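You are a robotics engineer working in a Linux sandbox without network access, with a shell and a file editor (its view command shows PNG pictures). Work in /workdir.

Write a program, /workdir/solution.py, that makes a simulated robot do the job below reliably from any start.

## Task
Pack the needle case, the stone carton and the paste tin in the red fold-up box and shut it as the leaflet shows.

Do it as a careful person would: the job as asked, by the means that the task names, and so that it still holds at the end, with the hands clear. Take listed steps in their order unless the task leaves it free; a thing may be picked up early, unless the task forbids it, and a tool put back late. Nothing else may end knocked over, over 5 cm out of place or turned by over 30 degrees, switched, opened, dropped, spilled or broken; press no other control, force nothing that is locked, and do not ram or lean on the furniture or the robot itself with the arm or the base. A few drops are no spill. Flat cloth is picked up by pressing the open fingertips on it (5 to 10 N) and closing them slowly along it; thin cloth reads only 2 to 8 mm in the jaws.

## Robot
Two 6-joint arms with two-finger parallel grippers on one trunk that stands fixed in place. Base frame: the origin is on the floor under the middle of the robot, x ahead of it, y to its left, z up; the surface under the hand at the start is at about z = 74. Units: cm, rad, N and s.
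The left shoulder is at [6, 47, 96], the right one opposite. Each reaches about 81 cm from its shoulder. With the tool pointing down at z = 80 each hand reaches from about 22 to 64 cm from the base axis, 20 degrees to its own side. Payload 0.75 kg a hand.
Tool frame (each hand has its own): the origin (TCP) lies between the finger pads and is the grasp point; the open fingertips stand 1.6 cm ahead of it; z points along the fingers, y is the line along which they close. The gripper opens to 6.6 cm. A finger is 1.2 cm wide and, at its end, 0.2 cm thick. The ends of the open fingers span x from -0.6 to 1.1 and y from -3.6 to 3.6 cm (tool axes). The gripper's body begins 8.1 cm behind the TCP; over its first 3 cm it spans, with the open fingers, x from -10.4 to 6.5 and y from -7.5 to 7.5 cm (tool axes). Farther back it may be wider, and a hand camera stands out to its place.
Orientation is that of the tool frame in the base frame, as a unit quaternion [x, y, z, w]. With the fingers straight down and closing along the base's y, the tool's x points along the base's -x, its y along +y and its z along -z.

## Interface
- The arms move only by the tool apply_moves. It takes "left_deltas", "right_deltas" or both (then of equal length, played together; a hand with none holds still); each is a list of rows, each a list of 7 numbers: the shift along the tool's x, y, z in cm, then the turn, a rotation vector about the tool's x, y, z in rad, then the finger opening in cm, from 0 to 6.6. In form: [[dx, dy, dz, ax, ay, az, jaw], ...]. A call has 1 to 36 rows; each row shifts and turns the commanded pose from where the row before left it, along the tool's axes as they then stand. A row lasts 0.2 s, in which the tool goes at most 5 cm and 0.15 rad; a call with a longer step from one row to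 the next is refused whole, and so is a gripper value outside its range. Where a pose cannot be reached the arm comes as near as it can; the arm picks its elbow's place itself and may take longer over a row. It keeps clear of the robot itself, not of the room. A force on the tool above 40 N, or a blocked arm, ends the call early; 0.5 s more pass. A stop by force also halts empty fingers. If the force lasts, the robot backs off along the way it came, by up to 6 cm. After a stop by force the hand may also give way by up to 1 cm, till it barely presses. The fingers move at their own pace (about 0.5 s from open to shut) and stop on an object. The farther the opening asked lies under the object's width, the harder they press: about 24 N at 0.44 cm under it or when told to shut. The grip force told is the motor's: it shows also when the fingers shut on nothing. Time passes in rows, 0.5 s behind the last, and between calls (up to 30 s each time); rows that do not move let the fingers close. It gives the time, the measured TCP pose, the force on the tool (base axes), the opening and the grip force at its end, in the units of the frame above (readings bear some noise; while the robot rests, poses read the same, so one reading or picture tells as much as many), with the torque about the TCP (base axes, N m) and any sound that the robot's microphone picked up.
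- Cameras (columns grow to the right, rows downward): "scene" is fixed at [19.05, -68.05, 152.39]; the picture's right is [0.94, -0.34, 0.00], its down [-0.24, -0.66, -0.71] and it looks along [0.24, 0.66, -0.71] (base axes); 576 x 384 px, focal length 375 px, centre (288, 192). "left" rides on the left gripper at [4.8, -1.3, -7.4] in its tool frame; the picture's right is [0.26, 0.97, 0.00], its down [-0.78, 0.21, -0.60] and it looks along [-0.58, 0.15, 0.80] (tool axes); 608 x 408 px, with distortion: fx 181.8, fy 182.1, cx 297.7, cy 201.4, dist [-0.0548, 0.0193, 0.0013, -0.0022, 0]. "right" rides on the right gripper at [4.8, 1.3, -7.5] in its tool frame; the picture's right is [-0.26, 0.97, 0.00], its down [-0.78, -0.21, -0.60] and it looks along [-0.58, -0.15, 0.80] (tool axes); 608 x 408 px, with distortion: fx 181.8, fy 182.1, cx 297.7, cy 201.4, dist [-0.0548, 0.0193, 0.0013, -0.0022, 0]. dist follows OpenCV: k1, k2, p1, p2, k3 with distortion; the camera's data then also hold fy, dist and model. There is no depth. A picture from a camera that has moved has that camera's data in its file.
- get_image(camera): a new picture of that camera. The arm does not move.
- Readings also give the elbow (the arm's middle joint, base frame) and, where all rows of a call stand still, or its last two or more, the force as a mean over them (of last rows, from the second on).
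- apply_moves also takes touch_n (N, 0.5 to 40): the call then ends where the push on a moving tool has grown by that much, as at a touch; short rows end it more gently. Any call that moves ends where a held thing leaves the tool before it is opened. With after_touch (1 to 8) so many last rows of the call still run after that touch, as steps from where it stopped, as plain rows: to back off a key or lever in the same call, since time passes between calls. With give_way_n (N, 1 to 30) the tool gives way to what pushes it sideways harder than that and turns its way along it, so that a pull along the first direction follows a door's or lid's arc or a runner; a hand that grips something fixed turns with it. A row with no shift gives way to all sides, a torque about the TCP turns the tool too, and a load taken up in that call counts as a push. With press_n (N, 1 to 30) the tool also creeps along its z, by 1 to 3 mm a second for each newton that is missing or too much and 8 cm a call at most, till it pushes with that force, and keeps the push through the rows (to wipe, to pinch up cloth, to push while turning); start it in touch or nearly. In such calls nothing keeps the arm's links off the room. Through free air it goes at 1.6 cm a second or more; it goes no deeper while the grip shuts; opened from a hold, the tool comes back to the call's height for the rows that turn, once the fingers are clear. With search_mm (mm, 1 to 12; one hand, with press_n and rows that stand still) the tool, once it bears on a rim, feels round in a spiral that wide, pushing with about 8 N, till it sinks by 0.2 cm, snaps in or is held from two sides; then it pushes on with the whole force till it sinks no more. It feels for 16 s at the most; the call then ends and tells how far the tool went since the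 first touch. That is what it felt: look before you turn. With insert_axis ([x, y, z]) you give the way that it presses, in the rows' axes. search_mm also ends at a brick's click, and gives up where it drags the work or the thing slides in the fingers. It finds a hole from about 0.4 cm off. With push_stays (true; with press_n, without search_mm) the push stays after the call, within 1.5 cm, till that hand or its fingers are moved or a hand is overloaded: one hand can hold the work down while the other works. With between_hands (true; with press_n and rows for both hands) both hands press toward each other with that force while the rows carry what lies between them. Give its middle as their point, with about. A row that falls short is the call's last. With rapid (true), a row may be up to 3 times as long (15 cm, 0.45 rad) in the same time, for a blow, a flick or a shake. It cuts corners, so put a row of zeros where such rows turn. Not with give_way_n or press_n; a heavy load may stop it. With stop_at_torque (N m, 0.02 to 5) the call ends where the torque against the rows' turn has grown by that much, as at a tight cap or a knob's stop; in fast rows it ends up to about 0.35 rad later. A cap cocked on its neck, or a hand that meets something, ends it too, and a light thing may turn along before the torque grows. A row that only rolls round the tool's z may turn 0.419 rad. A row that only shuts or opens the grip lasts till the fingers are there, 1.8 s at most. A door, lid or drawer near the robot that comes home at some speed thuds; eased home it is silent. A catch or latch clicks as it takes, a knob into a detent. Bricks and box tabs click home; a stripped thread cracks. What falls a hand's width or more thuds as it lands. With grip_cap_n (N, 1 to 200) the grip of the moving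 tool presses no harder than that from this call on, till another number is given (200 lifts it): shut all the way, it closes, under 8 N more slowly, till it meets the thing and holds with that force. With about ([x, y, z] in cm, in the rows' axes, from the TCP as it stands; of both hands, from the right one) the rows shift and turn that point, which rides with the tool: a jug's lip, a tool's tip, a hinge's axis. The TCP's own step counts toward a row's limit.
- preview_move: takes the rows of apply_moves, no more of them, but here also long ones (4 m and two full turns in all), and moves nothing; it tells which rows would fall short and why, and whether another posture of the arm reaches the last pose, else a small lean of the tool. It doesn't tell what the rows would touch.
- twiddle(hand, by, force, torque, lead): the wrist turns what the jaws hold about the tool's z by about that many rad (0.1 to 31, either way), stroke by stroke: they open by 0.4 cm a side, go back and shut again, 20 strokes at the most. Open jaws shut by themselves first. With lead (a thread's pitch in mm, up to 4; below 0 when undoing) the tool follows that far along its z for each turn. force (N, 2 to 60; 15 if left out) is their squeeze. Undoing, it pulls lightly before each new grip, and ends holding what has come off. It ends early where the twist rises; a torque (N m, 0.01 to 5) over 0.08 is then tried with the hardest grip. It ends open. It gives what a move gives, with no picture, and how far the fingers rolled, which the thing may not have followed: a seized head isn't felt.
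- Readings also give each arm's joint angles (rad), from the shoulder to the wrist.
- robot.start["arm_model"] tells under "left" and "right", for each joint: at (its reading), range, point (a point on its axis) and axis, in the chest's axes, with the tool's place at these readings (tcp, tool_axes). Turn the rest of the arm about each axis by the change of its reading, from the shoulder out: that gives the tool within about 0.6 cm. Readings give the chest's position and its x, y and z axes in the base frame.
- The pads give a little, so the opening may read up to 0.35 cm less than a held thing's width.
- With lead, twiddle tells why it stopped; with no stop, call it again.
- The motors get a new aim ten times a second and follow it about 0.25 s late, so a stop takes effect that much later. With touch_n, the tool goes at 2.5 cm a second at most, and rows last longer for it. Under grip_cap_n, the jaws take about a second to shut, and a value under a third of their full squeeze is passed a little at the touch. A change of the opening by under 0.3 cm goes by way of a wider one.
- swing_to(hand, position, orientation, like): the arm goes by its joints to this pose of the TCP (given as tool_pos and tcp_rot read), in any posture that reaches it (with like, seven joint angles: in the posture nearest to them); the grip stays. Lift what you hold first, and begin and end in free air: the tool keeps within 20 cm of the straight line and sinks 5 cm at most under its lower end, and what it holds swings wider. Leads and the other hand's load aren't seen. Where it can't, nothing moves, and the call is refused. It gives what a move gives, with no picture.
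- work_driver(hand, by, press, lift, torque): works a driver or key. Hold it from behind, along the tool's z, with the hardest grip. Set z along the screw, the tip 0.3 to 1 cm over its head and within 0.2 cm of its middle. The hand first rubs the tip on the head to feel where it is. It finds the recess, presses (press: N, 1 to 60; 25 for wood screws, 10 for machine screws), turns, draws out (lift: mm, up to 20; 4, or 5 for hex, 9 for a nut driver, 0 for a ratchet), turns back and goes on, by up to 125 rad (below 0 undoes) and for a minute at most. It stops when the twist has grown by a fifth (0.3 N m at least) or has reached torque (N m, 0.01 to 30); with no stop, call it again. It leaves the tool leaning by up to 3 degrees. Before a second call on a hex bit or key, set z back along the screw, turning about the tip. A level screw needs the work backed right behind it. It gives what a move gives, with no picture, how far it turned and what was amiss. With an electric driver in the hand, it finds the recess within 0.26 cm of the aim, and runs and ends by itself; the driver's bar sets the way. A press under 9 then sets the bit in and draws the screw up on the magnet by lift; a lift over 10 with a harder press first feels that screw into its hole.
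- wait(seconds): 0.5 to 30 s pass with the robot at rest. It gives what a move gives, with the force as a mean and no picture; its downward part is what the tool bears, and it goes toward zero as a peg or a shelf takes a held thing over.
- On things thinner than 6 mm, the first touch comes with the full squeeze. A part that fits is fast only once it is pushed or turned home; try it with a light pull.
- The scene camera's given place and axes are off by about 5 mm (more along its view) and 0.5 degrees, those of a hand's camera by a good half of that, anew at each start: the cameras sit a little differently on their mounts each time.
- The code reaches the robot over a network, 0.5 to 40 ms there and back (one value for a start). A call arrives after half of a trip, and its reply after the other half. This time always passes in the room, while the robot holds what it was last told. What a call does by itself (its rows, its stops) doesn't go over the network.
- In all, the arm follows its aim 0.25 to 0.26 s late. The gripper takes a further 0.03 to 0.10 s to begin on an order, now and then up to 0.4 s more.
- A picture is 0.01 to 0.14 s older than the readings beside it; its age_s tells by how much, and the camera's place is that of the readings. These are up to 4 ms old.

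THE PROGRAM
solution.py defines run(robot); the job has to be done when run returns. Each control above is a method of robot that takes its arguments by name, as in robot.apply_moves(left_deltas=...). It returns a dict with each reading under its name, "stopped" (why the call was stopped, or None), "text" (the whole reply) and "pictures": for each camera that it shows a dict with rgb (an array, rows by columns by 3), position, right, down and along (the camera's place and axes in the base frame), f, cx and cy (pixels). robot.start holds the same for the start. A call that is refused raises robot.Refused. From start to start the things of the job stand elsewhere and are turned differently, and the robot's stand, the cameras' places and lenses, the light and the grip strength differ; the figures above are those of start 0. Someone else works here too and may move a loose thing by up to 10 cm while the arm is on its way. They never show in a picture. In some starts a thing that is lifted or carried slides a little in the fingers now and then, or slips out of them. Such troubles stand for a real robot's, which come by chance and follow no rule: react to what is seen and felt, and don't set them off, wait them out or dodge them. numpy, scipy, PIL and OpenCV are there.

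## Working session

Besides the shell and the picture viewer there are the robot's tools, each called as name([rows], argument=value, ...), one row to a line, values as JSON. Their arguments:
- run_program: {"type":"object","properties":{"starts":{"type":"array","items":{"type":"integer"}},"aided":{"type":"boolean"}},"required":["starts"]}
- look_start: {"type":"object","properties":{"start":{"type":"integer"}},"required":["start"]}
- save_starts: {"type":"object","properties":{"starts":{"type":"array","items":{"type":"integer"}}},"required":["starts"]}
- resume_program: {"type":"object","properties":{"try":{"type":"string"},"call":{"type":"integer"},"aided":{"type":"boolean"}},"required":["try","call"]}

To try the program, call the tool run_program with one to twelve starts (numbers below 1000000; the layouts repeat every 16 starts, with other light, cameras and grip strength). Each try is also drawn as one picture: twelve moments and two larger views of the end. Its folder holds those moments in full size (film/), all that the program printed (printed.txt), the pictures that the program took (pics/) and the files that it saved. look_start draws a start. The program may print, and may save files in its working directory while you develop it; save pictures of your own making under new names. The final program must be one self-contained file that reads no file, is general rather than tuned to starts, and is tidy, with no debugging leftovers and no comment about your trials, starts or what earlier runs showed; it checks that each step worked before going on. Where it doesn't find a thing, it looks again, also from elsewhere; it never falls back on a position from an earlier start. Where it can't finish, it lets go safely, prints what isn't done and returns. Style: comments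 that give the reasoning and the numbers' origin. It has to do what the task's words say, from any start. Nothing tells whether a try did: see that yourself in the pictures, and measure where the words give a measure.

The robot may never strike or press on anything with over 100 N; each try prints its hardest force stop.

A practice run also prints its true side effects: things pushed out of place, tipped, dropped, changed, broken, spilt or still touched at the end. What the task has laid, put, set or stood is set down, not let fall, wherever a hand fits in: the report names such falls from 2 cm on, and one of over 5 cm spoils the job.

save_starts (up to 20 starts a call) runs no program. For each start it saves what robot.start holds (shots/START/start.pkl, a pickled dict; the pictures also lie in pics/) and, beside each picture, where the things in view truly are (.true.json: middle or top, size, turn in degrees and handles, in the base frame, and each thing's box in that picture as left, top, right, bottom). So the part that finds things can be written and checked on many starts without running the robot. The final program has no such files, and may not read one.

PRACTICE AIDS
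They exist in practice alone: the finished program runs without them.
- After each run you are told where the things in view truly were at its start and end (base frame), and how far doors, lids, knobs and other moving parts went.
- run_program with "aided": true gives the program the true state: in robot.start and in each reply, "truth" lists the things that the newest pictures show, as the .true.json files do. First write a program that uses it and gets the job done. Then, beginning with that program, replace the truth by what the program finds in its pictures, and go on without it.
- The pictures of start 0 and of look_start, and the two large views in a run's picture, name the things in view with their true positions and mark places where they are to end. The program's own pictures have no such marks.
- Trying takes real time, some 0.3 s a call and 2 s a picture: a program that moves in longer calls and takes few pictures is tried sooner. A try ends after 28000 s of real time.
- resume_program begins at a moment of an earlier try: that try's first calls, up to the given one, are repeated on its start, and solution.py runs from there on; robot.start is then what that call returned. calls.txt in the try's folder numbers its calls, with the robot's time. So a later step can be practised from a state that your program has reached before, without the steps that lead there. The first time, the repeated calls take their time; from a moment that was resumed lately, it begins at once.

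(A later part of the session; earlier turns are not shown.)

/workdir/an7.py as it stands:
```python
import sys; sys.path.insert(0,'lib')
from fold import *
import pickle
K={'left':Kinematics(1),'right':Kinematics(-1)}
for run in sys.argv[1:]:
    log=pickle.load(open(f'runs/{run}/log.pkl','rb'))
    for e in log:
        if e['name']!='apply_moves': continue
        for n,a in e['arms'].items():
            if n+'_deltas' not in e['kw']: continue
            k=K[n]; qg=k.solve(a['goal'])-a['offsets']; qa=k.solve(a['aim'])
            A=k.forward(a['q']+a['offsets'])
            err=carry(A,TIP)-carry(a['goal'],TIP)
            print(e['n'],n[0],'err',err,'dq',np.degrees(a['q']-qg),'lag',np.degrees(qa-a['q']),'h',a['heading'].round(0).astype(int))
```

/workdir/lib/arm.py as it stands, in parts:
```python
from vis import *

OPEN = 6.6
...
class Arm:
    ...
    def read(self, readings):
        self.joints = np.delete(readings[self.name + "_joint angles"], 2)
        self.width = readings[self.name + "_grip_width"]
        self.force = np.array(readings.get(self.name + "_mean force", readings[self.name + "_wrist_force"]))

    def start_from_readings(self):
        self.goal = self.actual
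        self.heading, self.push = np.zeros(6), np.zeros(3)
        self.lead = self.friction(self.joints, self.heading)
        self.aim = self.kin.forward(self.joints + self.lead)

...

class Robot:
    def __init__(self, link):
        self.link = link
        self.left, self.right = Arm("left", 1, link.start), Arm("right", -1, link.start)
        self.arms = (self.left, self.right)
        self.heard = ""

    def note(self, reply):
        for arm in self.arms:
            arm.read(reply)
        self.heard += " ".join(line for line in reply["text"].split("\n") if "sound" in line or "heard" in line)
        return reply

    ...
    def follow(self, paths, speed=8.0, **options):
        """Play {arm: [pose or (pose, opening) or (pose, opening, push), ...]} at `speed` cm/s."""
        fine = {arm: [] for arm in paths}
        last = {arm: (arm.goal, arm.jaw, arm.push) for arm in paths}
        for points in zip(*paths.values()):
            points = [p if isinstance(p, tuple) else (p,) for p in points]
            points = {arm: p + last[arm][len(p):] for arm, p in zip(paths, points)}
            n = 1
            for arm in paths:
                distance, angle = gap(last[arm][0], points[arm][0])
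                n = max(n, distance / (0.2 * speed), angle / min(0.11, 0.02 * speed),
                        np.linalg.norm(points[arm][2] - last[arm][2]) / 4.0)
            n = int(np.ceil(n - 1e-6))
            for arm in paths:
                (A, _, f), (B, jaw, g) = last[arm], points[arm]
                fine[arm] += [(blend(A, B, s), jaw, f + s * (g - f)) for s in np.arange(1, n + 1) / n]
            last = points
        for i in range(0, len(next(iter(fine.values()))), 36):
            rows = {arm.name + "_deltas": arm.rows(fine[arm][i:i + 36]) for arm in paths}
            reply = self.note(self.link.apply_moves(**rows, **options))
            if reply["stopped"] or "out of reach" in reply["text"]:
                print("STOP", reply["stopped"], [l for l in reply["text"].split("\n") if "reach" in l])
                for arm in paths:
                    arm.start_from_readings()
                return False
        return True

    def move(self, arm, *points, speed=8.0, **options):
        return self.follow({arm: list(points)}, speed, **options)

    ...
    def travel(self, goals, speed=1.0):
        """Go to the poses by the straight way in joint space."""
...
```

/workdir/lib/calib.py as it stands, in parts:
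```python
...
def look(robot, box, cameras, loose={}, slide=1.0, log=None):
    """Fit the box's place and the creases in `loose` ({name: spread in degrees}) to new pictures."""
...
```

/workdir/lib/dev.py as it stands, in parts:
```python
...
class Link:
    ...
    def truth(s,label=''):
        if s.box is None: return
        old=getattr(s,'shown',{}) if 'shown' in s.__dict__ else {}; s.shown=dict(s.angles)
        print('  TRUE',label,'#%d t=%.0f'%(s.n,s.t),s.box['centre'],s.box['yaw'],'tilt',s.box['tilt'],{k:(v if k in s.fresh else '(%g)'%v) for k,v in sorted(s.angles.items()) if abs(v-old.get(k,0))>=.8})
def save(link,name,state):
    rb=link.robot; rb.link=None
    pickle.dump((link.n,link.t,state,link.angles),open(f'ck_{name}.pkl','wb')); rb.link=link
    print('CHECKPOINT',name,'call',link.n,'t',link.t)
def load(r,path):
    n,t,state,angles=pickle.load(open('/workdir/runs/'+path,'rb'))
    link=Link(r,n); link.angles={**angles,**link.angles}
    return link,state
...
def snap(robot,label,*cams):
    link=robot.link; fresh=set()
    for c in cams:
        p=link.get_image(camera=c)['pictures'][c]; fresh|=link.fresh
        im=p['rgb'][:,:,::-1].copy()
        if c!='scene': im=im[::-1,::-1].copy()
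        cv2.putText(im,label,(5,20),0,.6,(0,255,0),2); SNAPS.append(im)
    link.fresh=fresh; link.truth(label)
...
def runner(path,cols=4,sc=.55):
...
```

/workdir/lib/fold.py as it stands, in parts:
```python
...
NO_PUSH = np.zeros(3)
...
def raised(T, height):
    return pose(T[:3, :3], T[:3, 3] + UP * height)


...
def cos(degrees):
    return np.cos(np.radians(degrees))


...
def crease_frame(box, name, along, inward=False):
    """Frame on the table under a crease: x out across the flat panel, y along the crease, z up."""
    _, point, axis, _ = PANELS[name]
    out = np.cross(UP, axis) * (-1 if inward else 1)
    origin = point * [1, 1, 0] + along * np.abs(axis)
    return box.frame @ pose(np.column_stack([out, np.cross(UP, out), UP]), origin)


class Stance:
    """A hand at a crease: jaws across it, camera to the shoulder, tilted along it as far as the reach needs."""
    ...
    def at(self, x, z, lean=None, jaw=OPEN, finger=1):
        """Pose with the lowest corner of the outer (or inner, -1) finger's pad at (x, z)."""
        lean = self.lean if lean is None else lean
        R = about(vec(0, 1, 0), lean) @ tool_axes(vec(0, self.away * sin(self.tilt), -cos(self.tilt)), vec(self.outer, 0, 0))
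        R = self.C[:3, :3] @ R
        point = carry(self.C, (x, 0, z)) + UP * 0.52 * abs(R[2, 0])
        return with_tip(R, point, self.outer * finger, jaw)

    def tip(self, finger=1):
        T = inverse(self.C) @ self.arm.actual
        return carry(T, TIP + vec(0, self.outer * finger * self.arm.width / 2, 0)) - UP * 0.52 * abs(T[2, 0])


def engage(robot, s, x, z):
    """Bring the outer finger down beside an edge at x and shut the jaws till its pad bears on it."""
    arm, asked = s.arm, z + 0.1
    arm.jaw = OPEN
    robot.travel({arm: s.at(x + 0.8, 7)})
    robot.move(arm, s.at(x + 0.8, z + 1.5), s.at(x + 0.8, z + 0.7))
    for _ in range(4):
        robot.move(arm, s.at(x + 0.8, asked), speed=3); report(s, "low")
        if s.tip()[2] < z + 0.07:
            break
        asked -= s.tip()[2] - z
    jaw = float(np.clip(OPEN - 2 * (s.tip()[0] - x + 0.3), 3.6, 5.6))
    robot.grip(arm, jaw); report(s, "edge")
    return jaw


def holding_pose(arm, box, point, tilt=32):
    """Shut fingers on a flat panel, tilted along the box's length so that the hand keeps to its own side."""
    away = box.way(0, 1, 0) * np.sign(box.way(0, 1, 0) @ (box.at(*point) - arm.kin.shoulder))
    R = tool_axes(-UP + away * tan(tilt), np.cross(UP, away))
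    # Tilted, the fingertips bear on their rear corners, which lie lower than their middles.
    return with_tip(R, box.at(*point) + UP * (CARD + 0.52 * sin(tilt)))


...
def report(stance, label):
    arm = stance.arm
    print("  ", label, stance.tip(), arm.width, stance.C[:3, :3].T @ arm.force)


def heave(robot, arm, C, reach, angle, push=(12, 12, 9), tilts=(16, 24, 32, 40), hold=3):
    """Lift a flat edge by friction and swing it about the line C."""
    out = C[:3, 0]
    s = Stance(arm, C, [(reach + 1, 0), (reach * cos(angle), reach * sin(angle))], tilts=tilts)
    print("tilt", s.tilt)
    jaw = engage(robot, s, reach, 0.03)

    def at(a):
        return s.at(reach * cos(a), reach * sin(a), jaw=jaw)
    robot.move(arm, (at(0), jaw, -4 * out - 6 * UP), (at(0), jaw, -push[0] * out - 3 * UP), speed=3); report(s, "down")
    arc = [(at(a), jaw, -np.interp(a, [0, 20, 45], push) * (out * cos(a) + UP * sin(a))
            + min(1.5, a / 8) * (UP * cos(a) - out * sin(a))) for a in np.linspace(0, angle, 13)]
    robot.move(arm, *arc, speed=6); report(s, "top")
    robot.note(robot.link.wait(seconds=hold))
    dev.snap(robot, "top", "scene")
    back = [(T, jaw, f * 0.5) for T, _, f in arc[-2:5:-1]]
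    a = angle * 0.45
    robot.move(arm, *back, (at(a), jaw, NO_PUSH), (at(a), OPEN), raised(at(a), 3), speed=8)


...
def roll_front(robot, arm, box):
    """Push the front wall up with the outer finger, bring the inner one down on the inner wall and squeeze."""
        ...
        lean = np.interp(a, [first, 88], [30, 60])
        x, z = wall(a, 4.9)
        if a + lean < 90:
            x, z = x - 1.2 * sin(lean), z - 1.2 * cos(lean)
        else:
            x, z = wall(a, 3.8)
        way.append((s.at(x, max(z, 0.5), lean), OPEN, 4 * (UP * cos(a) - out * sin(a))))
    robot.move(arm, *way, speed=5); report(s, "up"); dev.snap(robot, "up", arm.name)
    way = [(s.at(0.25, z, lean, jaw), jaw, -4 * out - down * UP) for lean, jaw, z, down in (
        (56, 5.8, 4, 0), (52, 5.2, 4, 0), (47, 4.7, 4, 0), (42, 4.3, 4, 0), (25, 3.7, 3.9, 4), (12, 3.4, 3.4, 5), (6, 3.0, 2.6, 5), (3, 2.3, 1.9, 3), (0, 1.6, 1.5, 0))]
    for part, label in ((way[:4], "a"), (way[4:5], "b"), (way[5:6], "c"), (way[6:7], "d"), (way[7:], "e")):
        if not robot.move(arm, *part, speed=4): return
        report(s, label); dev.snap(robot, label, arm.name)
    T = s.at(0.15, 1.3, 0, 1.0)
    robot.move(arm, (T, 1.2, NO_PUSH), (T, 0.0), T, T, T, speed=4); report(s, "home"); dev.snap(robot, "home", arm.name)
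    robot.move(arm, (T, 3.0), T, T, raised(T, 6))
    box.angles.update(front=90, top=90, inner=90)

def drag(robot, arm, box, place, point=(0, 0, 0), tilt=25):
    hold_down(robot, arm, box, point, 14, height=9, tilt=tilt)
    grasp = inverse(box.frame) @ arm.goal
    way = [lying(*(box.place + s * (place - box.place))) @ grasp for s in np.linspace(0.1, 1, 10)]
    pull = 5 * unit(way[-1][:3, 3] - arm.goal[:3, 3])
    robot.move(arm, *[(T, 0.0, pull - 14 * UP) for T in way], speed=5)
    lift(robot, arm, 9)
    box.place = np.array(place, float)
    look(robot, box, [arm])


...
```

```bash
cd /workdir; sed -n 14,42p runs/039_start9/printed.txt | cut -c1-200; python an7.py 039_start9 | awk '$1>=101 && $1<=126' | cut -c1-170;  python an7.py 039_start9 | awk '$1>=163 && $1<=167' | cut -c1-170
```

```text
  TRUE  #98 t=202 [40.6, 8.9, 74.1] 179.0 tilt 0 {'back ear+': -10.1, 'front ear+': -10.1, 'side+': 82.6}
CHECKPOINT sides call 98 t 201.5
tilt 16
   low [21.89 -0.1   0.06] 6.53 [-12.19 -10.32  12.4 ]
   edge [21.47 -0.01  0.14] 5.08 [-2.64 -4.29 10.15]
   down [21.19 -0.06  0.17] 5.25 [16.79  4.12  9.2 ]
   top [13.08 -0.31 14.26] 5.12 [8.09 6.01 0.1 ]
  TRUE top #110 t=226 [39.9, 9.1, 74.2] 176.0 tilt 0 {}
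[ 40.28   9.4  175.92] 2.785956043631513
  TRUE  #113 t=232 [39.9, 9.1, 74.2] 176.0 tilt 0 {}
tilt 24
   low [19.24  1.4   3.81] 6.6 [ 1.8  -4.18  2.9 ]
   low [18.72  1.59  0.2 ] 6.6 [ 5.41 -9.74  4.1 ]
   low [18.66  1.69  0.26] 6.6 [ 4.71 -9.79  5.1 ]
   low [18.63  1.74  0.22] 6.6 [  5.48 -10.74   5.8 ]
   edge [18.08  1.78  0.21] 5.61 [ 5.63 -9.67  4.34]
   down [15.79  0.87  4.35] 5.61 [-0.23  1.89 -4.1 ]
   top [10.78 -0.56 19.05] 5.61 [ 4.57 -6.39 -0.7 ]
  TRUE top #127 t=257 [40.1, 9.4, 74.2] 175.0 tilt 0 {'wing+': -0.0}
[ 40.21   9.81 176.  ] 7.710988658722872
  TRUE  #130 t=263 [40.1, 9.4, 74.2] 176.0 tilt 0 {}
CHECKPOINT wtip call 130 t 262.7
tilt 30
   edge [ 4.04 -0.34  0.17] 6.6 [ 3.74 -3.35  8.  ]
   over [-3.24 -0.46  0.48] 3.2 [-0.09 -0.11  1.8 ]
  TRUE held #139 t=288 [39.4, 9.8, 74.2] 172.0 tilt 0 {}
[ 39.68  10.12 172.72] [np.float64(80.28241728826806)]
  TRUE  #143 t=293 [39.4, 9.8, 74.2] 172.0 tilt 0 {}
tilt 30
101 l err [ 2.86 -1.21  3.65] dq [-1.04 -1.17 -4.13 -4.    0.71  2.44] lag [ 1.26  1.17  3.92  4.3  -0.91 -2.84] h [ 1  1  0  1 -1 -1]
102 l err [3.75 0.64 0.34] dq [-2.24  1.38 -3.9  -5.41  1.72  2.68] lag [ 1.26  0.02  4.51  4.17 -1.28 -3.08] h [-1  0  0 -1 -1 -1]
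103 r err [ 0.02 -0.27 -0.28] dq [-0.15  0.08  0.34 -0.27 -0.19  0.03] lag [ 0.37 -0.08 -1.4   0.02  0.69  0.32] h [ 1  1 -1 -1  1  1]
104 r err [-0.3  -0.05 -0.54] dq [ 0.14  0.3   0.49 -0.01 -0.36  0.12] lag [ 0.08 -0.3  -0.34  0.31  0.16 -0.52] h [ 1  1  1  1 -1 -1]
105 r err [-0.3  -0.1  -0.06] dq [ 0.14 -0.22  0.51 -0.23  0.17  0.35] lag [ 0.08  0.22 -0.47  0.53 -0.37 -0.75] h [ 1  1  1  1 -1 -1]
106 r err [-0.   -0.02 -0.08] dq [-0.03 -0.16  0.51  0.18 -0.58 -0.34] lag [ 0.25  0.16 -0.47  0.12  0.38 -0.06] h [ 1  1  1  1 -1 -1]
107 r err [-0.33 -0.1   0.19] dq [-0.06 -0.7   1.11  0.47 -0.06 -1.17] lag [ 1.2   0.56 -0.17  0.4   2.13  0.77] h [ 1  0  1  1  1 -1]
108 r err [-1.27 -0.32 -1.56] dq [0.43 0.89 1.53 0.23 0.79 0.  ] lag [ 0.29 -2.59 -0.75 -0.14  0.51  0.35] h [ 1 -1  1 -1  1  1]
111 r err [ 0.17 -0.22 -0.02] dq [-0.21 -0.04  0.08 -0.21 -0.12  0.02] lag [-0.09 -2.89 -1.12 -0.04  0.62  0.33] h [-1 -1 -1 -1  1  1]
112 l err [ 2.91 -1.14  4.65] dq [-1.04 -1.84 -4.21 -3.64  0.28  1.97] lag [ 1.26 -1.15  3.15  3.39  0.22 -1.62] h [ 1 -1 -1 -1  1  1]
114 r err [-0.04 -0.3  -0.07] dq [-0.17 -0.24  0.48 -0.27 -0.1  -0.15] lag [-0.13 -2.48 -0.33  0.57 -0.1  -0.25] h [-1 -1  1  1 -1 -1]
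115 r err [-0.17 -0.46 -0.78] dq [-0.22  0.37  0.93  0.25 -0.95 -0.59] lag [-0.08 -0.37 -1.05  0.05  0.75  0.19] h [-1  1  1  1 -1 -1]
116 r err [-0.04 -0.28 -0.11] dq [-0.22 -0.26  0.85  0.49 -0.65 -0.97] lag [ 0.86  2.91  0.66 -1.42  1.98  0.57] h [ 1  1  1  0  1 -1]
117 l err [ 2.61 -0.93  3.96] dq [-0.97 -1.67 -3.43 -3.56  0.52  2.34] lag [ 1.19 -1.29  3.58  3.31 -0.23 -1.99] h [ 1 -1  1 -1  0  1]
118 l err [ 2.65 -1.16  3.43] dq [-0.86 -1.24 -3.61 -4.41  0.87  2.73] lag [ 1.08  1.24  3.54  4.71 -1.07 -3.13] h [ 1  1  1  1 -1 -1]
119 l err [ 2.85 -1.5   3.96] dq [-0.97 -1.49 -3.83 -4.06  0.37  2.36] lag [ 1.19  1.49  3.41  4.36 -0.57 -2.76] h [ 1  1  0  1 -1 -1]
120 l err [ 3.36 -1.73  4.13] dq [-1.37 -1.32 -4.63 -4.07  0.89  2.1 ] lag [ 1.59  1.32  3.57  4.37 -1.09 -2.5 ] h [ 1  1 -1  1 -1 -1]
121 l err [ 3.41 -1.84  4.37] dq [-1.37 -1.49 -4.72 -4.11  0.92  2.14] lag [ 1.59  1.49  3.67  4.41 -1.12 -2.54] h [ 1  1 -1  1 -1 -1]
122 l err [ 3.44 -1.89  4.57] dq [-1.37 -1.66 -4.73 -4.15  0.99  2.2 ] lag [ 1.59  1.66  3.68  4.45 -1.19 -2.6 ] h [ 1  1 -1  1 -1 -1]
123 l err [ 3.49 -1.94  4.48] dq [-1.26 -1.43 -5.02 -4.9   0.99  3.11] lag [ 1.48  1.43  3.97  5.2  -1.19 -3.51] h [ 1  1 -1  1 -1 -1]
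124 l err [ 5.53 -1.09  4.65] dq [-3.04 -1.19 -5.45 -4.96  0.44  2.5 ] lag [ 1.17 -1.59  4.26  3.65 -1.37 -2.15] h [-1 -1 -1 -1 -1  1]
125 l err [3.57 0.46 3.37] dq [ -1.73   3.42 -12.29  -3.75   4.71   1.2 ] lag [ 0.58 -2.59 11.61  2.99 -4.44 -1.6 ] h [-1  1 -1  1  1 -1]
163 r err [-0.29 -0.12 -0.36] dq [ 0.14  0.23  0.5  -0.02 -0.33  0.24] lag [ 0.08 -0.23 -1.36 -0.23  0.83  0.11] h [ 1  1 -1 -1  1  1]
164 r err [-0.44 -0.02 -0.54] dq [ 0.48  0.45  0.7  -0.18 -0.98  0.64] lag [-0.26 -0.45 -0.55  0.48  0.78 -1.04] h [ 1  1  1  1 -1 -1]
165 r err [-0.49 -0.07 -0.05] dq [ 0.48 -0.33  0.8  -0.34 -0.26  0.84] lag [-0.26  0.33 -0.65  0.64  0.06 -1.24] h [ 1  1  1  1 -1 -1]
166 r err [-0.48 -0.6  -0.19] dq [-0.03 -0.21  0.92 -0.74  0.25  1.13] lag [ 0.25  0.21 -0.77  1.04 -0.45 -1.53] h [ 1  1  1  1 -1 -1]
167 r err [0.24 0.85 0.33] dq [ 0.53 -0.25 -0.33  0.95 -0.97 -0.72] lag [ 0.24 -1.97 -0.95 -0.02 -0.04  0.32] h [ 1 -1 -1  1 -1 -1]
```

View /workdir/v/a.png

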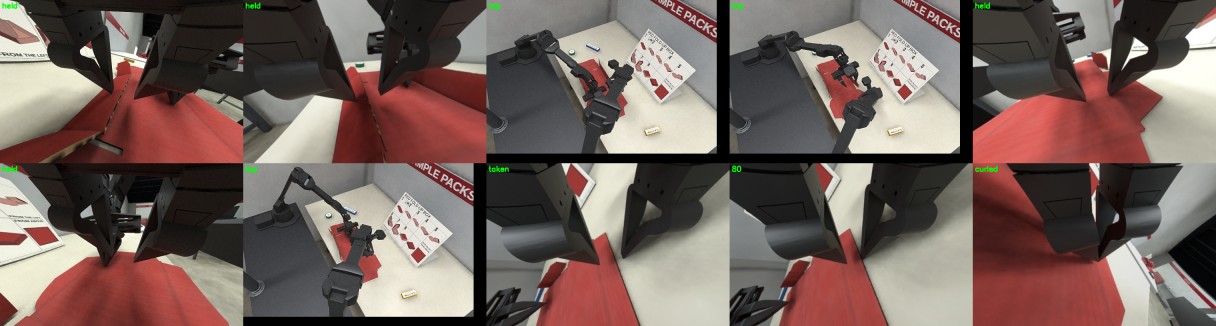

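```bash
cd /workdir; python - <<'E'
s=open('lib/arm.py').read()
s=s.replace('''                for arm in paths:
                    arm.start_from_readings()''','''                for arm in self.arms if reply["stopped"] else paths:
                    arm.start_from_readings()''')
open('lib/arm.py','w').write(s)
s=open('lib/fold.py').read()
a=s.index('def engage'); b=s.index('def holding_pose')
s=s[:a]+'''def engage(robot, s, x, z):
    """Bring the outer finger down beside an edge at x and shut the jaws till its pad bears on it."""
    arm, asked = s.arm, z + 0.9
    arm.jaw = OPEN
    robot.travel({arm: s.at(x + 0.8, 7)})
    robot.move(arm, s.at(x + 0.8, z + 2), s.at(x + 0.8, asked), speed=5); report(s, "low")
    for _ in range(5):
        miss = s.tip()[2] - z
        if miss < 0.05:
            break
        asked -= max(0.8 * miss, 0.08)
        robot.move(arm, s.at(x + 0.8, asked), speed=2); report(s, "low")
    jaw = float(np.clip(OPEN - 2 * (s.tip()[0] - x + 0.3), 3.6, 5.6))
    robot.move(arm, *[(arm.goal, j) for j in np.linspace(OPEN, jaw, 4)[1:]]); report(s, "edge")
    return jaw


'''+s[b:]
s=s.replace("engage(robot, s, reach, 0.03)","engage(robot, s, reach, 0.1)")
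s+='''

def nudge_side(robot, arm, box, name, along, final=94):
    C = crease_frame(box, name, along)
    s = Stance(arm, C, [(3, 3.5), (0, 3.5)], 0, (0, 10, 20, 30))
    arm.jaw = 4.5
    robot.travel({arm: s.at(2.2, 8, jaw=4.5)})
    robot.move(arm, s.at(2.2, 3.6, jaw=4.5), s.at(0.15 + 3.6 * cos(final), 3.6, jaw=4.5), speed=6); report(s, "in")
    dev.snap(robot, name, arm.name)
    robot.move(arm, s.at(2.2, 3.6, jaw=4.5), s.at(2.2, 8, jaw=4.5), speed=6)
'''
open('lib/fold.py','w').write(s)
E
cat > solution.py <<'E'
import sys; sys.path.insert(0,'/workdir/lib')
from fold import *
@dev.runner('037_start9/ck_curl.pkl',4,.5)
def run(link,robot,box,L,R):
    robot.move(L,raised(L.goal,4))
    nudge_side(robot,L,box,'side+',-5)
    robot.move(L,raised(L.goal,4))
    nudge_side(robot,L,box,'side-',-5)
    robot.move(L,raised(L.goal,4))
    robot.travel({L:raised(holding_pose(L,box,(0,-18,0),15),13)})
    look(robot,box,[L],{'side+':8,'side-':8}); print(box.place,box.angles); link.truth()
    dev.save(link,'nudged',(robot,box))
    roll_front(robot,L,box)
    dev.snap(robot,'end','left')
    dev.save(link,'front',(robot,box))
E
```

```text
(no output)
```

resume_program(try="037_start9", call=265, aided=true)

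```text
start 9: the program ran to its end; ended at 607 s after 23 calls; force stops 0; side effects: sampler is still touched; sampler front is still touched; sampler inner is still touched; picture: runs/040_start9/film.png
truly, at the start (base frame, cm): needle case middle [55.4, 38.8, 74.9], turned 116.0 degrees; red fold-up box inside top [44.0, 9.5, 74.3], turned -180.0 degrees; stone carton middle [51.8, -41.3, 75.0], turned 166.0 degrees; paste tin middle [37.2, 41.7, 75.0], turned -68.0 degrees; red fold-up box middle [44.0, 9.6, 74.1], turned -180.0 degrees; red fold-up box inner wall middle [44.0, 26.1, 74.1], turned to 0.0 degrees (shut 90.0, open 0.0); red fold-up box wall top middle [44.0, 23.5, 74.1], turned to -0.0 degrees (shut 90.0, open 0.0); red fold-up box right back ear middle [32.5, -1.4, 74.1], turned to 0.0 degrees (shut 90.0, open 0.0); red fold-up box right lid wing middle [33.5, -12.3, 74.1], turned to 0.0 degrees (shut 90.0, open 0.0); red fold-up box front wall middle [44.0, 20.7, 74.1], turned to -0.0 degrees (shut 90.0, open 0.0); red fold-up box right front ear middle [32.4, 20.9, 74.1], turned to -0.0 degrees (shut 90.0, open 0.0); red fold-up box left front ear middle [55.5, 20.9, 74.1], turned to -0.0 degrees (shut 90.0, open 0.0); red fold-up box right side middle [32.4, 9.6, 74.1], turned to 0.0 degrees (shut 90.0, open 0.0); red fold-up box lid middle [44.0, -12.0, 74.1], turned to 0.0 degrees (shut 90.0, open 0.0); red fold-up box back wall middle [44.0, -1.4, 74.1], turned to -0.0 degrees (shut 90.0, open 0.0); red fold-up box lid flap middle [44.1, -22.1, 74.1], turned to 0.0 degrees (shut 90.0, open 0.0)
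truly, at the end (base frame, cm): needle case middle [55.4, 38.8, 74.9], turned 116.0 degrees; red fold-up box inside top [37.4, 8.0, 74.3], turned -178.0 degrees; stone carton middle [51.8, -41.3, 75.0], turned 166.0 degrees; paste tin middle [37.2, 41.7, 75.0], turned -68.0 degrees; red fold-up box middle [37.4, 8.2, 74.1], turned -178.0 degrees; red fold-up box wall top middle [37.1, 16.6, 79.3], turned to 18.0 degrees (shut 90.0, open 0.0); red fold-up box inner wall middle [37.2, 14.3, 78.9], turned to 88.4 degrees (shut 90.0, open 0.0); red fold-up box front wall middle [37.1, 16.8, 76.6], turned to 90.8 degrees (shut 90.0, open 0.0); red fold-up box right front ear middle [30.5, 16.1, 77.0], turned to 92.2 degrees (shut 90.0, open 0.0); red fold-up box back wall middle [37.8, -2.9, 74.2], turned to 0.1 degrees (shut 90.0, open 0.0); red fold-up box left back ear middle [44.6, 0.1, 76.9], turned to 91.0 degrees (shut 90.0, open 0.0); red fold-up box right back ear middle [30.8, -0.4, 76.9], turned to 89.3 degrees (shut 90.0, open 0.0); red fold-up box left side middle [46.9, 8.5, 76.5], turned to 80.7 degrees (shut 90.0, open 0.0); red fold-up box right side middle [27.9, 7.8, 76.5], turned to 80.7 degrees (shut 90.0, open 0.0); red fold-up box lid middle [38.1, -13.5, 74.2], turned to -0.1 degrees (shut 90.0, open 0.0); red fold-up box left lid wing middle [46.5, -13.5, 76.0], turned to 101.6 degrees (shut 90.0, open 0.0)
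truly, parts that move: red fold-up box inner wall turns from 90 (shut) to 0 (open) degrees: 0 at the start, 0 to 88.4 on the way, 88.4 at the end; red fold-up box wall top turns from 90 (shut) to 0 (open) degrees: -0 at the start, -0 to 18.6 on the way, 18 at the end; red fold-up box right back ear turns from 90 (shut) to 0 (open) degrees: 0 at the start, 0 to 89.4 on the way, 89.3 at the end; red fold-up box right lid wing turns from 90 (shut) to 0 (open) degrees: 0 at the start, 0 to 0 on the way, 0 at the end; red fold-up box front wall turns from 90 (shut) to 0 (open) degrees: -0 at the start, -0 to 90.8 on the way, 90.8 at the end; red fold-up box right front ear turns from 90 (shut) to 0 (open) degrees: -0 at the start, -0 to 92.5 on the way, 92.2 at the end; red fold-up box left front ear turns from 90 (shut) to 0 (open) degrees: -0 at the start, -0 to 92.5 on the way, 92.2 at the end; red fold-up box right side turns from 90 (shut) to 0 (open) degrees: 0 at the start, 0 to 91.9 on the way, 80.7 at the end
   in [-0.06  0.2   3.8 ] 4.52 [ 6.16 -6.05  3.2 ]
  TRUE side+ #269 t=582 [37.5, 8.1, 74.1] -178.0 tilt 0 {'back ear+': 89.4, 'back ear-': 91.0, 'front': 29.2, 'front ear+': 88.1, 'front ear-': 79.6, 'inner': 54.8, 'side+': 91.9, 'side-': 77.8, 'top': 12.1, 'wing+': '(97.6)', 'wing-': 101.7}
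   in [0.12 0.28 3.4 ] 4.52 [10.35 -6.42 -5.1 ]
  TRUE side- #274 t=589 [37.4, 8.2, 74.1] -178.0 tilt 0 {'front ear+': 78.6, 'front ear-': 85.3, 'side+': 84.7, 'side-': 90.2}
[ 37.57   8.5  182.7 ] {'front': np.float64(26.455692904150162), 'top': np.float64(31.940753865935427), 'inner': np.float64(34.494125858182564), 'back': 0.0, 'lid': 0.0, 'flap': 0.0, 'side+': np.float64(84.91549234121669), 'front ear+': 79.52000000000001, 'back ear+': 92, 'wing+': 98, 'side-': np.float64(84.5028365648803), 'front ear-': 79.52000000000001, 'back ear-': 92, 'wing-': np.float64(102.66296953543402)}
  TRUE  #278 t=594 [37.4, 8.2, 74.1] -178.0 tilt 0 {'front ear-': 80.0, 'side-': 83.8}
CHECKPOINT nudged call 278 t 593.5
   up [0.27 0.09 4.05] 6.57 [2.9  1.97 4.1 ]
  TRUE up #282 t=603 [37.4, 8.2, 74.1] -178.0 tilt 0 {'front': 88.0, 'front ear+': 89.2, 'front ear-': 89.2, 'side+': 80.3, 'side-': 80.5}
   a [ 0.15 -0.08  4.11] 4.29 [ 3.72  0.33 -3.8 ]
  TRUE a #284 t=604 [37.4, 8.2, 74.1] -178.0 tilt 0 {'front': 90.7, 'front ear+': 91.6, 'front ear-': 91.6}
   b [0.29 0.22 3.6 ] 3.7 [2.73 2.67 3.3 ]
  TRUE b #286 t=606 [37.4, 8.2, 74.1] -178.0 tilt 0 {'front ear+': 92.5, 'front ear-': 92.5, 'inner': 83.1, 'top': 18.6}
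   [287 t=607.1] ['stopped in row 3 (left hand): the held thing left the tool; the commanded pose is now the measured one']
STOP stopped in row 3 (left hand): the held thing left the tool; the commanded pose is now the measured one []
  TRUE end #288 t=607 [37.4, 8.2, 74.1] -178.0 tilt 0 {'inner': 88.4}
CHECKPOINT front call 288 t 607.1
```

```bash
cd /workdir; python - <<'E'
import sys; sys.path.insert(0,'lib')
from fold import *
import pickle
for run,ns in (('040_start9',(285,287)),('039_start9',(91,92,93))):
    log=pickle.load(open(f'runs/{run}/log.pkl','rb'))
    for e in log:
        if e['n'] in ns:
            print(run,e['n'],{n:(np.degrees(a['q']),a['F']) for n,a in e['arms'].items()})
            if e['stopped']: print(e['text'])
E
```

```text
040_start9 285 {'left': (array([ 35.52,  25.78, 112.99,  40.28,  31.4 ,   4.3 ]), [-2.8, 2.6, 3.3]), 'right': (array([ 51.68,  52.48,  71.79,  37.7 ,  36.78, -69.39]), [1.4, 0.2, 16.2])}
040_start9 287 {'left': (array([ 38.1 ,  26.7 , 109.09,  26.59,  34.32,  18.22]), [3.3, -0.2, 5.2]), 'right': (array([ 51.68,  52.48,  71.68,  37.82,  36.9 , -69.39]), [-2.6, -3.6, 2.3])}
t: 607.1
left_tool_pos: [37.53, 15.88, 79.8]
left_tcp_rot: [-0.009, 0.986, -0.169, 0.006]
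left_wrist_force: [3.3, -0.2, 5.2]
left_moment: [0.08, 0.16, -0.12]
left_grip_width: 3.53
left_finger_force: 5.1
left_joint angles: [0.665, 0.466, 0.0, 1.904, 0.464, 0.599, 0.318]
left_elbow: [20.8, 35.42, 120.09]
right_tool_pos: [37.48, 4.69, 75.81]
right_tcp_rot: [0.703, -0.654, -0.208, -0.189]
right_wrist_force: [-2.6, -3.6, 2.3]
right_moment: [0.06, -0.12, -0.05]
right_grip_width: 0.0
right_finger_force: 26.1
right_joint angles: [0.902, 0.916, 0.0, 1.251, 0.66, 0.644, -1.211]
right_elbow: [23.01, -25.5, 109.49]
left joints allow a turn about the tool's z of: [3.316, -2.618]
chest position: [-0.01, -0.01, 95.99]
chest axes: [[1.0, 0.0, 0.0002], [0.0, 1.0, 0.0], [-0.0002, 0.0, 1.0]]
stopped in row 3 (left hand): the held thing left the tool; the commanded pose is now the measured one
039_start9 91 {'left': (array([ 33.17,  41.88,  93.51,  49.27,  35.41, -96.72]), [8.6, -3.7, 21.6]), 'right': (array([ 63.6 ,  45.72,  84.22,  21.89,  24.29, -49.22]), [-9.4, -5.0, 0.6])}
039_start9 92 {'left': (array([ 33.12,  41.83,  93.51,  49.1 ,  35.52, -96.72]), [0.0, 0.6, 1.3]), 'right': (array([ 57.81,  48.47,  74.03,  21.89,  33.98, -52.6 ]), [-0.9, -0.2, 6.0])}
t: 185.4
left_tool_pos: [44.41, 11.47, 76.18]
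left_tcp_rot: [0.685, 0.673, -0.189, 0.203]
left_wrist_force: [0.0, 0.6, 1.3]
left_moment: [0.01, 0.07, 0.0]
left_grip_width: 0.0
left_finger_force: 22.9
left_joint angles: [0.578, 0.73, 0.0, 1.632, 0.857, 0.62, -1.688]
left_elbow: [26.5, 33.69, 114.42]
right_tool_pos: [34.46, 6.14, 77.69]
right_tcp_rot: [0.713, -0.658, -0.146, -0.194]
right_wrist_force: [-0.9, -0.2, 6.0]
right_moment: [-0.06, 0.1, 0.05]
right_grip_width: 3.33
right_finger_force: 1.1
right_joint angles: [1.009, 0.846, 0.0, 1.292, 0.382, 0.593, -0.918]
right_elbow: [20.11, -24.59, 111.42]
right joints allow a turn about the tool's z of: [3.84, -2.094]
chest position: [-0.02, -0.02, 95.99]
chest axes: [[1.0, 0.0, 0.0002], [0.0, 1.0, 0.0001], [-0.0002, -0.0001, 1.0]]
stops so far: 1, the hardest at 40 N
stopped in row 21 (right hand): the force on the tool passed its limit at 40 N (the readings are from after the stop); the commanded pose is now the measured one
039_start9 93 {'left': (array([ 33.12,  41.83,  93.51,  49.1 ,  35.41, -96.72]), [0.7, 0.45, 1.05]), 'right': (array([ 57.98,  48.3 ,  74.08,  22.  ,  33.92, -52.6 ]), [-0.15, 0.31, 4.39])}
```

```bash
cd /workdir; python - <<'E'
s=open('lib/arm.py').read()
a=s.index('        for i in range(0, len(next(iter(fine.values()))), 36):'); b=s.index('    def move(self')
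s=s[:a]+'''        done, count = 0, len(next(iter(fine.values())))
        while done < count:
            rows = {arm.name + "_deltas": arm.rows(fine[arm][done:done + 36]) for arm in paths}
            reply = self.note(self.link.apply_moves(**rows, **options))
            if reply["stopped"]:
                print("STOP", reply["stopped"])
                # A stop resets the commands of both arms, so a hand that holds the box down has to press anew.
                pressing = {arm: [(arm.goal, arm.jaw, arm.push)] for arm in self.arms if arm not in paths and arm.push.any()}
                for arm in self.arms:
                    arm.start_from_readings()
                if pressing:
                    self.follow(pressing)
                if "left the tool" not in reply["stopped"] or self.carrying:
                    return False
                done += int(re.search(r"row (\\d+)", reply["stopped"]).group(1))
                done = min(done, count - 1)
            elif "out of reach" in reply["text"]:
                print("STOP", [l for l in reply["text"].split("\\n") if "reach" in l])
                for arm in paths:
                    arm.start_from_readings()
                return False
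            else:
                done += 36
        return True

'''+s[b:]
s=s.replace('class Robot:\n','class Robot:\n    carrying = False\n\n').replace('from vis import *','from vis import *\nimport re')
open('lib/arm.py','w').write(s)
E
cat > solution.py <<'E'
import sys; sys.path.insert(0,'/workdir/lib')
from fold import *
@dev.runner('040_start9/ck_nudged.pkl',4,.5)
def run(link,robot,box,L,R):
    roll_front(robot,L,box)
    dev.snap(robot,'end','left')
    dev.save(link,'front',(robot,box))
E
```

```text
(no output)
```

resume_program(try="040_start9", call=278, aided=true)

```text
start 9: the program ran to its end; ended at 617 s after 20 calls; force stops 0; side effects: sampler is still touched; sampler inner is still touched; picture: runs/041_start9/film.png
truly, at the start (base frame, cm): needle case middle [55.4, 38.8, 74.9], turned 116.0 degrees; red fold-up box inside top [44.0, 9.5, 74.3], turned -180.0 degrees; stone carton middle [51.8, -41.3, 75.0], turned 166.0 degrees; paste tin middle [37.2, 41.7, 75.0], turned -68.0 degrees; red fold-up box middle [44.0, 9.6, 74.1], turned -180.0 degrees; red fold-up box inner wall middle [44.0, 26.1, 74.1], turned to 0.0 degrees (shut 90.0, open 0.0); red fold-up box wall top middle [44.0, 23.5, 74.1], turned to -0.0 degrees (shut 90.0, open 0.0); red fold-up box right back ear middle [32.5, -1.4, 74.1], turned to 0.0 degrees (shut 90.0, open 0.0); red fold-up box right lid wing middle [33.5, -12.3, 74.1], turned to 0.0 degrees (shut 90.0, open 0.0); red fold-up box front wall middle [44.0, 20.7, 74.1], turned to -0.0 degrees (shut 90.0, open 0.0); red fold-up box right front ear middle [32.4, 20.9, 74.1], turned to -0.0 degrees (shut 90.0, open 0.0); red fold-up box left front ear middle [55.5, 20.9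, 74.1], turned to -0.0 degrees (shut 90.0, open 0.0); red fold-up box right side middle [32.4, 9.6, 74.1], turned to 0.0 degrees (shut 90.0, open 0.0); red fold-up box lid middle [44.0, -12.0, 74.1], turned to 0.0 degrees (shut 90.0, open 0.0); red fold-up box back wall middle [44.0, -1.4, 74.1], turned to -0.0 degrees (shut 90.0, open 0.0); red fold-up box lid flap middle [44.1, -22.1, 74.1], turned to 0.0 degrees (shut 90.0, open 0.0)
truly, at the end (base frame, cm): needle case middle [55.4, 38.8, 74.9], turned 116.0 degrees; red fold-up box inside top [37.4, 7.9, 74.3], turned -178.0 degrees; stone carton middle [51.8, -41.3, 75.0], turned 166.0 degrees; paste tin middle [37.2, 41.7, 75.0], turned -68.0 degrees; red fold-up box middle [37.4, 8.1, 74.1], turned -178.0 degrees; red fold-up box wall top middle [37.2, 16.7, 79.3], turned to 29.2 degrees (shut 90.0, open 0.0); red fold-up box inner wall middle [37.2, 15.1, 77.7], turned to 114.4 degrees (shut 90.0, open 0.0); red fold-up box back wall middle [37.8, -3.0, 74.1], turned to 0.2 degrees (shut 90.0, open 0.0); red fold-up box left back ear middle [44.3, 0.0, 76.7], turned to 91.0 degrees (shut 90.0, open 0.0); red fold-up box right back ear middle [31.1, -0.5, 76.7], turned to 89.3 degrees (shut 90.0, open 0.0); red fold-up box left side middle [46.7, 8.4, 76.6], turned to 86.6 degrees (shut 90.0, open 0.0); red fold-up box right side middle [28.1, 7.8, 76.6], turned to 86.6 degrees (shut 90.0, open 0.0); red fold-up box lid middle [38.1, -13.5, 74.2], turned to -0.1 degrees (shut 90.0, open 0.0); red fold-up box left lid wing middle [46.4, -13.6, 76.0], turned to 101.6 degrees (shut 90.0, open 0.0); red fold-up box right lid wing middle [29.7, -14.1, 76.0], turned to 97.4 degrees (shut 90.0, open 0.0); red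 fold-up box lid flap middle [38.4, -23.6, 74.2], turned to 0.2 degrees (shut 90.0, open 0.0)
truly, parts that move: red fold-up box inner wall turns from 90 (shut) to 0 (open) degrees: 0 at the start, 0 to 115.5 on the way, 114.4 at the end; red fold-up box wall top turns from 90 (shut) to 0 (open) degrees: -0 at the start, -0 to 32 on the way, 29.2 at the end; red fold-up box right back ear turns from 90 (shut) to 0 (open) degrees: 0 at the start, 0 to 89.4 on the way, 89.3 at the end; red fold-up box right lid wing turns from 90 (shut) to 0 (open) degrees: 0 at the start, 0 to 97.4 on the way, 97.4 at the end; red fold-up box front wall turns from 90 (shut) to 0 (open) degrees: -0 at the start, -0 to 90.8 on the way, 88.5 at the end; red fold-up box right front ear turns from 90 (shut) to 0 (open) degrees: -0 at the start, -0 to 92.1 on the way, 89.4 at the end; red fold-up box left front ear turns from 90 (shut) to 0 (open) degrees: -0 at the start, -0 to 92.1 on the way, 89.4 at the end; red fold-up box right side turns from 90 (shut) to 0 (open) degrees: 0 at the start, 0 to 91.9 on the way, 86.6 at the end
   up [0.3  0.04 4.09] 6.57 [2.55 0.98 3.7 ]
  TRUE up #282 t=603 [37.4, 8.2, 74.1] -178.0 tilt 0 {'back ear+': 89.3, 'back ear-': 91.0, 'front': 87.9, 'front ear+': 89.2, 'front ear-': 89.2, 'inner': 54.6, 'side+': 80.3, 'side-': 80.5, 'top': 12.1, 'wing+': '(97.6)', 'wing-': 101.6}
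   a [ 0.07 -0.06  4.14] 4.29 [ 2.49  1.88 -5.  ]
  TRUE a #284 t=604 [37.4, 8.2, 74.1] -178.0 tilt 0 {'front': 90.7, 'front ear+': 91.6, 'front ear-': 91.6, 'inner': 55.5}
   b [0.25 0.26 3.61] 3.7 [4.2 2.  2.7]
  TRUE b #286 t=606 [37.4, 8.1, 74.1] -178.0 tilt 0 {'inner': 82.9, 'top': 18.5}
   [287 t=607.4] ['stopped in row 3 (left hand): the held thing left the tool; the commanded pose is now the measured one']
STOP stopped in row 3 (left hand): the held thing left the tool; the commanded pose is now the measured one
   c [0.12 0.08 3.6 ] 3.46 [ 4.75  0.98 17.3 ]
  TRUE c #290 t=610 [37.4, 8.1, 74.1] -178.0 tilt 0 {'inner': 95.3, 'side+': 81.4, 'side-': 81.4}
   d [0.1  0.06 3.47] 3.1 [13.45 11.28 23.9 ]
  TRUE d #292 t=611 [37.4, 8.1, 74.1] -178.0 tilt 0 {'inner': 101.8, 'side+': 82.7, 'side-': 82.7, 'top': 22.0}
   e [ 0.07 -0.01  3.35] 2.81 [13.48 14.08 12.6 ]
  TRUE e #294 t=612 [37.4, 8.1, 74.1] -178.0 tilt 0 {'inner': 108.4, 'side+': 83.6, 'side-': 83.6, 'top': 23.9}
   home [ 0.11 -0.05  3.  ] 2.15 [-0.2   4.37 30.44]
  TRUE home #296 t=614 [37.4, 8.1, 74.1] -178.0 tilt 0 {'front': 89.4, 'front ear+': 89.5, 'front ear-': 89.5, 'inner': 115.5, 'side+': 85.3, 'side-': 85.3, 'top': 32.0}
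   [297 t=616.6] ["left hand out of reach, approached as far as the arm can: row 1 (row 1: the arm can't take that pose from this posture; short by 0.0 cm and 0.052 rad)"]
STOP ["left hand out of reach, approached as far as the arm can: row 1 (row 1: the arm can't take that pose from this posture; short by 0.0 cm and 0.052 rad)"]
  TRUE end #298 t=617 [37.4, 8.1, 74.1] -178.0 tilt 0 {'front': 88.5, 'inner': 114.4, 'side+': 86.6, 'side-': 86.6, 'top': 29.2}
CHECKPOINT front call 298 t 616.6
```

```bash
cd /workdir; python - <<'E'
import sys; sys.path.insert(0,'lib')
from fold import *
import pickle
log=pickle.load(open(f'runs/041_start9/log.pkl','rb'))
for e in log:
    if e['n'] in (295,297):
        print(e['n'],{n:(np.degrees(a['q']),a['F']) for n,a in e['arms'].items()})
        print(np.array(e['kw']['left_deltas'])[:4]); print(e['text'])
E
```

```text
295 {'left': (array([44.4 , 31.8 , 99.58,  0.8 , 46.12, 44.58]), [-4.36, -0.41, 30.44]), 'right': (array([ 51.68,  52.43,  71.91,  37.18,  36.61, -68.18]), [4.81, 2.92, 25.98])}
[[ 0.71  1.93  1.94 -0.05  0.04  0.    1.2 ]
 [ 0.16  0.16  0.51 -0.01  0.01 -0.    0.  ]
 [ 0.    0.    0.    0.    0.    0.    0.  ]
 [ 0.    0.    0.    0.    0.    0.    0.  ]]
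t: 614.3
left_tool_pos: [37.5, 15.91, 78.6]
left_tcp_rot: [-0.008, 1.0, -0.019, 0.012]
left_wrist_force: [-7.2, 0.3, 26.2]
left_mean force: [-4.36, -0.41, 30.44]
left_moment: [0.03, 0.12, 0.04]
left_grip_width: 2.15
left_finger_force: 30.4
left_joint angles: [0.775, 0.555, 0.0, 1.738, 0.014, 0.805, 0.778]
left_elbow: [20.9, 32.4, 118.4]
right_tool_pos: [37.57, 4.64, 75.79]
right_tcp_rot: [0.698, -0.66, -0.205, -0.189]
right_wrist_force: [3.7, 1.9, 26.2]
right_mean force: [4.81, 2.92, 25.98]
right_moment: [0.07, -0.06, -0.05]
right_grip_width: 0.0
right_finger_force: 25.8
right_joint angles: [0.902, 0.915, 0.0, 1.255, 0.649, 0.639, -1.19]
right_elbow: [23.0, -25.5, 109.6]
left joints allow a turn about the tool's z of: [3.84, -2.269]
chest position: [-0.06, -0.02, 96.02]
chest axes: [[1.0, 0.0, 0.0007], [0.0, 1.0, 0.0001], [-0.0007, -0.0001, 1.0]]
297 {'left': (array([44.18, 31.8 , 99.58,  1.2 , 46.29, 44.18]), [1.6, -3.4, 1.7]), 'right': (array([ 51.68,  52.43,  71.91,  37.18,  36.61, -68.18]), [3.9, 1.3, 27.3])}
[[ 0.    0.    0.    0.    0.    0.    3.  ]
 [ 0.    0.    0.    0.    0.    0.    3.  ]
 [ 0.    0.    0.    0.    0.    0.    3.  ]
 [-0.75 -0.77 -3.15  0.03 -0.03  0.    3.  ]]
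t: 616.6
left_tool_pos: [37.51, 16.0, 78.54]
left_tcp_rot: [-0.008, 1.0, -0.02, 0.01]
left_wrist_force: [1.6, -3.4, 1.7]
left_moment: [0.08, 0.14, -0.06]
left_grip_width: 3.0
left_finger_force: 0.7
left_joint angles: [0.771, 0.555, 0.0, 1.738, 0.021, 0.808, 0.771]
left_elbow: [21.01, 32.5, 118.41]
left hand out of reach, approached as far as the arm can: row 1 (row 1: the arm can't take that pose from this posture; short by 0.0 cm and 0.052 rad)
right_tool_pos: [37.55, 4.64, 75.8]
right_tcp_rot: [0.698, -0.659, -0.206, -0.188]
right_wrist_force: [3.9, 1.3, 27.3]
right_moment: [0.06, -0.06, -0.01]
right_grip_width: 0.0
right_finger_force: 25.9
right_joint angles: [0.902, 0.915, 0.0, 1.255, 0.649, 0.639, -1.19]
right_elbow: [23.0, -25.5, 109.6]
left joints allow a turn about the tool's z of: [3.84, -2.269]
chest position: [-0.03, -0.02, 96.02]
chest axes: [[1.0, 0.0, 0.0003], [0.0, 1.0, 0.0001], [-0.0003, -0.0001, 1.0]]
```

View /workdir/v/a.png

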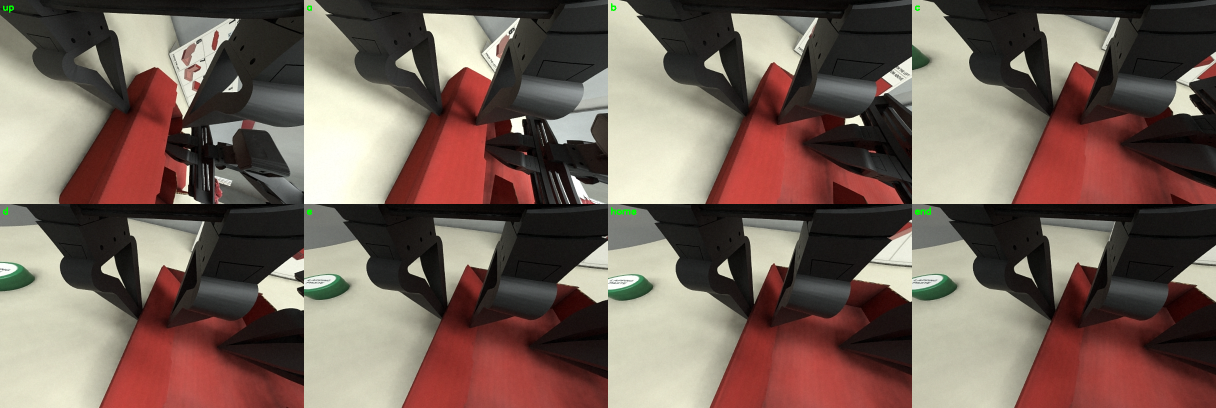

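```bash
cd /workdir; python - <<'E'
s=open('lib/arm.py').read()
a=s.index('        done, count = 0, len(next(iter(fine.values())))'); b=s.index('    def move(self')
s=s[:a]+'''        done, count, mishaps = 0, len(next(iter(fine.values()))), 0
        while done < count:
            rows = {arm.name + "_deltas": arm.rows(fine[arm][done:done + 36]) for arm in paths}
            reply = self.note(self.link.apply_moves(**rows, **options))
            ended = reply["stopped"] or next((line for line in reply["text"].split("\\n") if "out of reach" in line), None)
            if not ended:
                done += 36
                continue
            print("STOP", ended)
            # A stop resets the commands of both arms, so a hand that holds the box down has to press anew.
            reset = self.arms if reply["stopped"] else [arm for arm in paths if arm.name + " hand out" in reply["text"]]
            pressing = {arm: [(arm.goal, arm.jaw, arm.push)] for arm in reset if arm not in paths and arm.push.any()}
            for arm in reset:
                arm.start_from_readings()
            if pressing:
                self.follow(pressing)
            mishaps += 1
            if mishaps > 3 or not ("out of reach" in ended or "left the tool" in ended and not self.carrying):
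                return False
            done = min(done + int(re.search(r"rows? (\\d+)", ended).group(1)), count - 1)
        return True

'''+s[b:]
open('lib/arm.py','w').write(s)
s=open('lib/fold.py').read()
a=s.index('    way = [(s.at(0.25, z, lean, jaw), jaw, -4 * out - down * UP)'); b=s.index('def drag')
s=s[:a]+'''    way = [(s.at(0.25, z, lean, jaw), jaw, -3 * out - down * UP) for lean, jaw, z, down in (
        (56, 5.8, 4, 0), (52, 5.2, 4, 0), (47, 4.7, 4, 0), (42, 4.3, 4, 0), (33, 4.1, 4, 0), (25, 3.9, 3.9, 2), (12, 3.7, 3.6, 8), (3, 3.6, 3.4, 14))]
    robot.move(arm, *way, speed=4); report(s, "over"); dev.snap(robot, "over", arm.name)
    for i in range(12):
        z = max(s.tip()[2] - 0.2, 1.3)
        jaw = max(0.0, min(arm.width - 0.8, np.interp(z, [1.3, 2.6, 3.3], [0, 2, 3.0])))
        T = s.at(0.2, z, 0, arm.width)
        robot.move(arm, (T, jaw, -16 * UP), *[T] * 10, speed=4); report(s, i); dev.snap(robot, str(i), arm.name)
        if arm.width < 1.2:
            break
    robot.move(arm, (T, 0.0, NO_PUSH), T, T); report(s, "home")
    robot.move(arm, (T, 3.0), T, T, raised(T, 6))
    box.angles.update(front=90, top=90, inner=90)


'''+s[b:]
open('lib/fold.py','w').write(s)
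E
```

```text
(no output)
```

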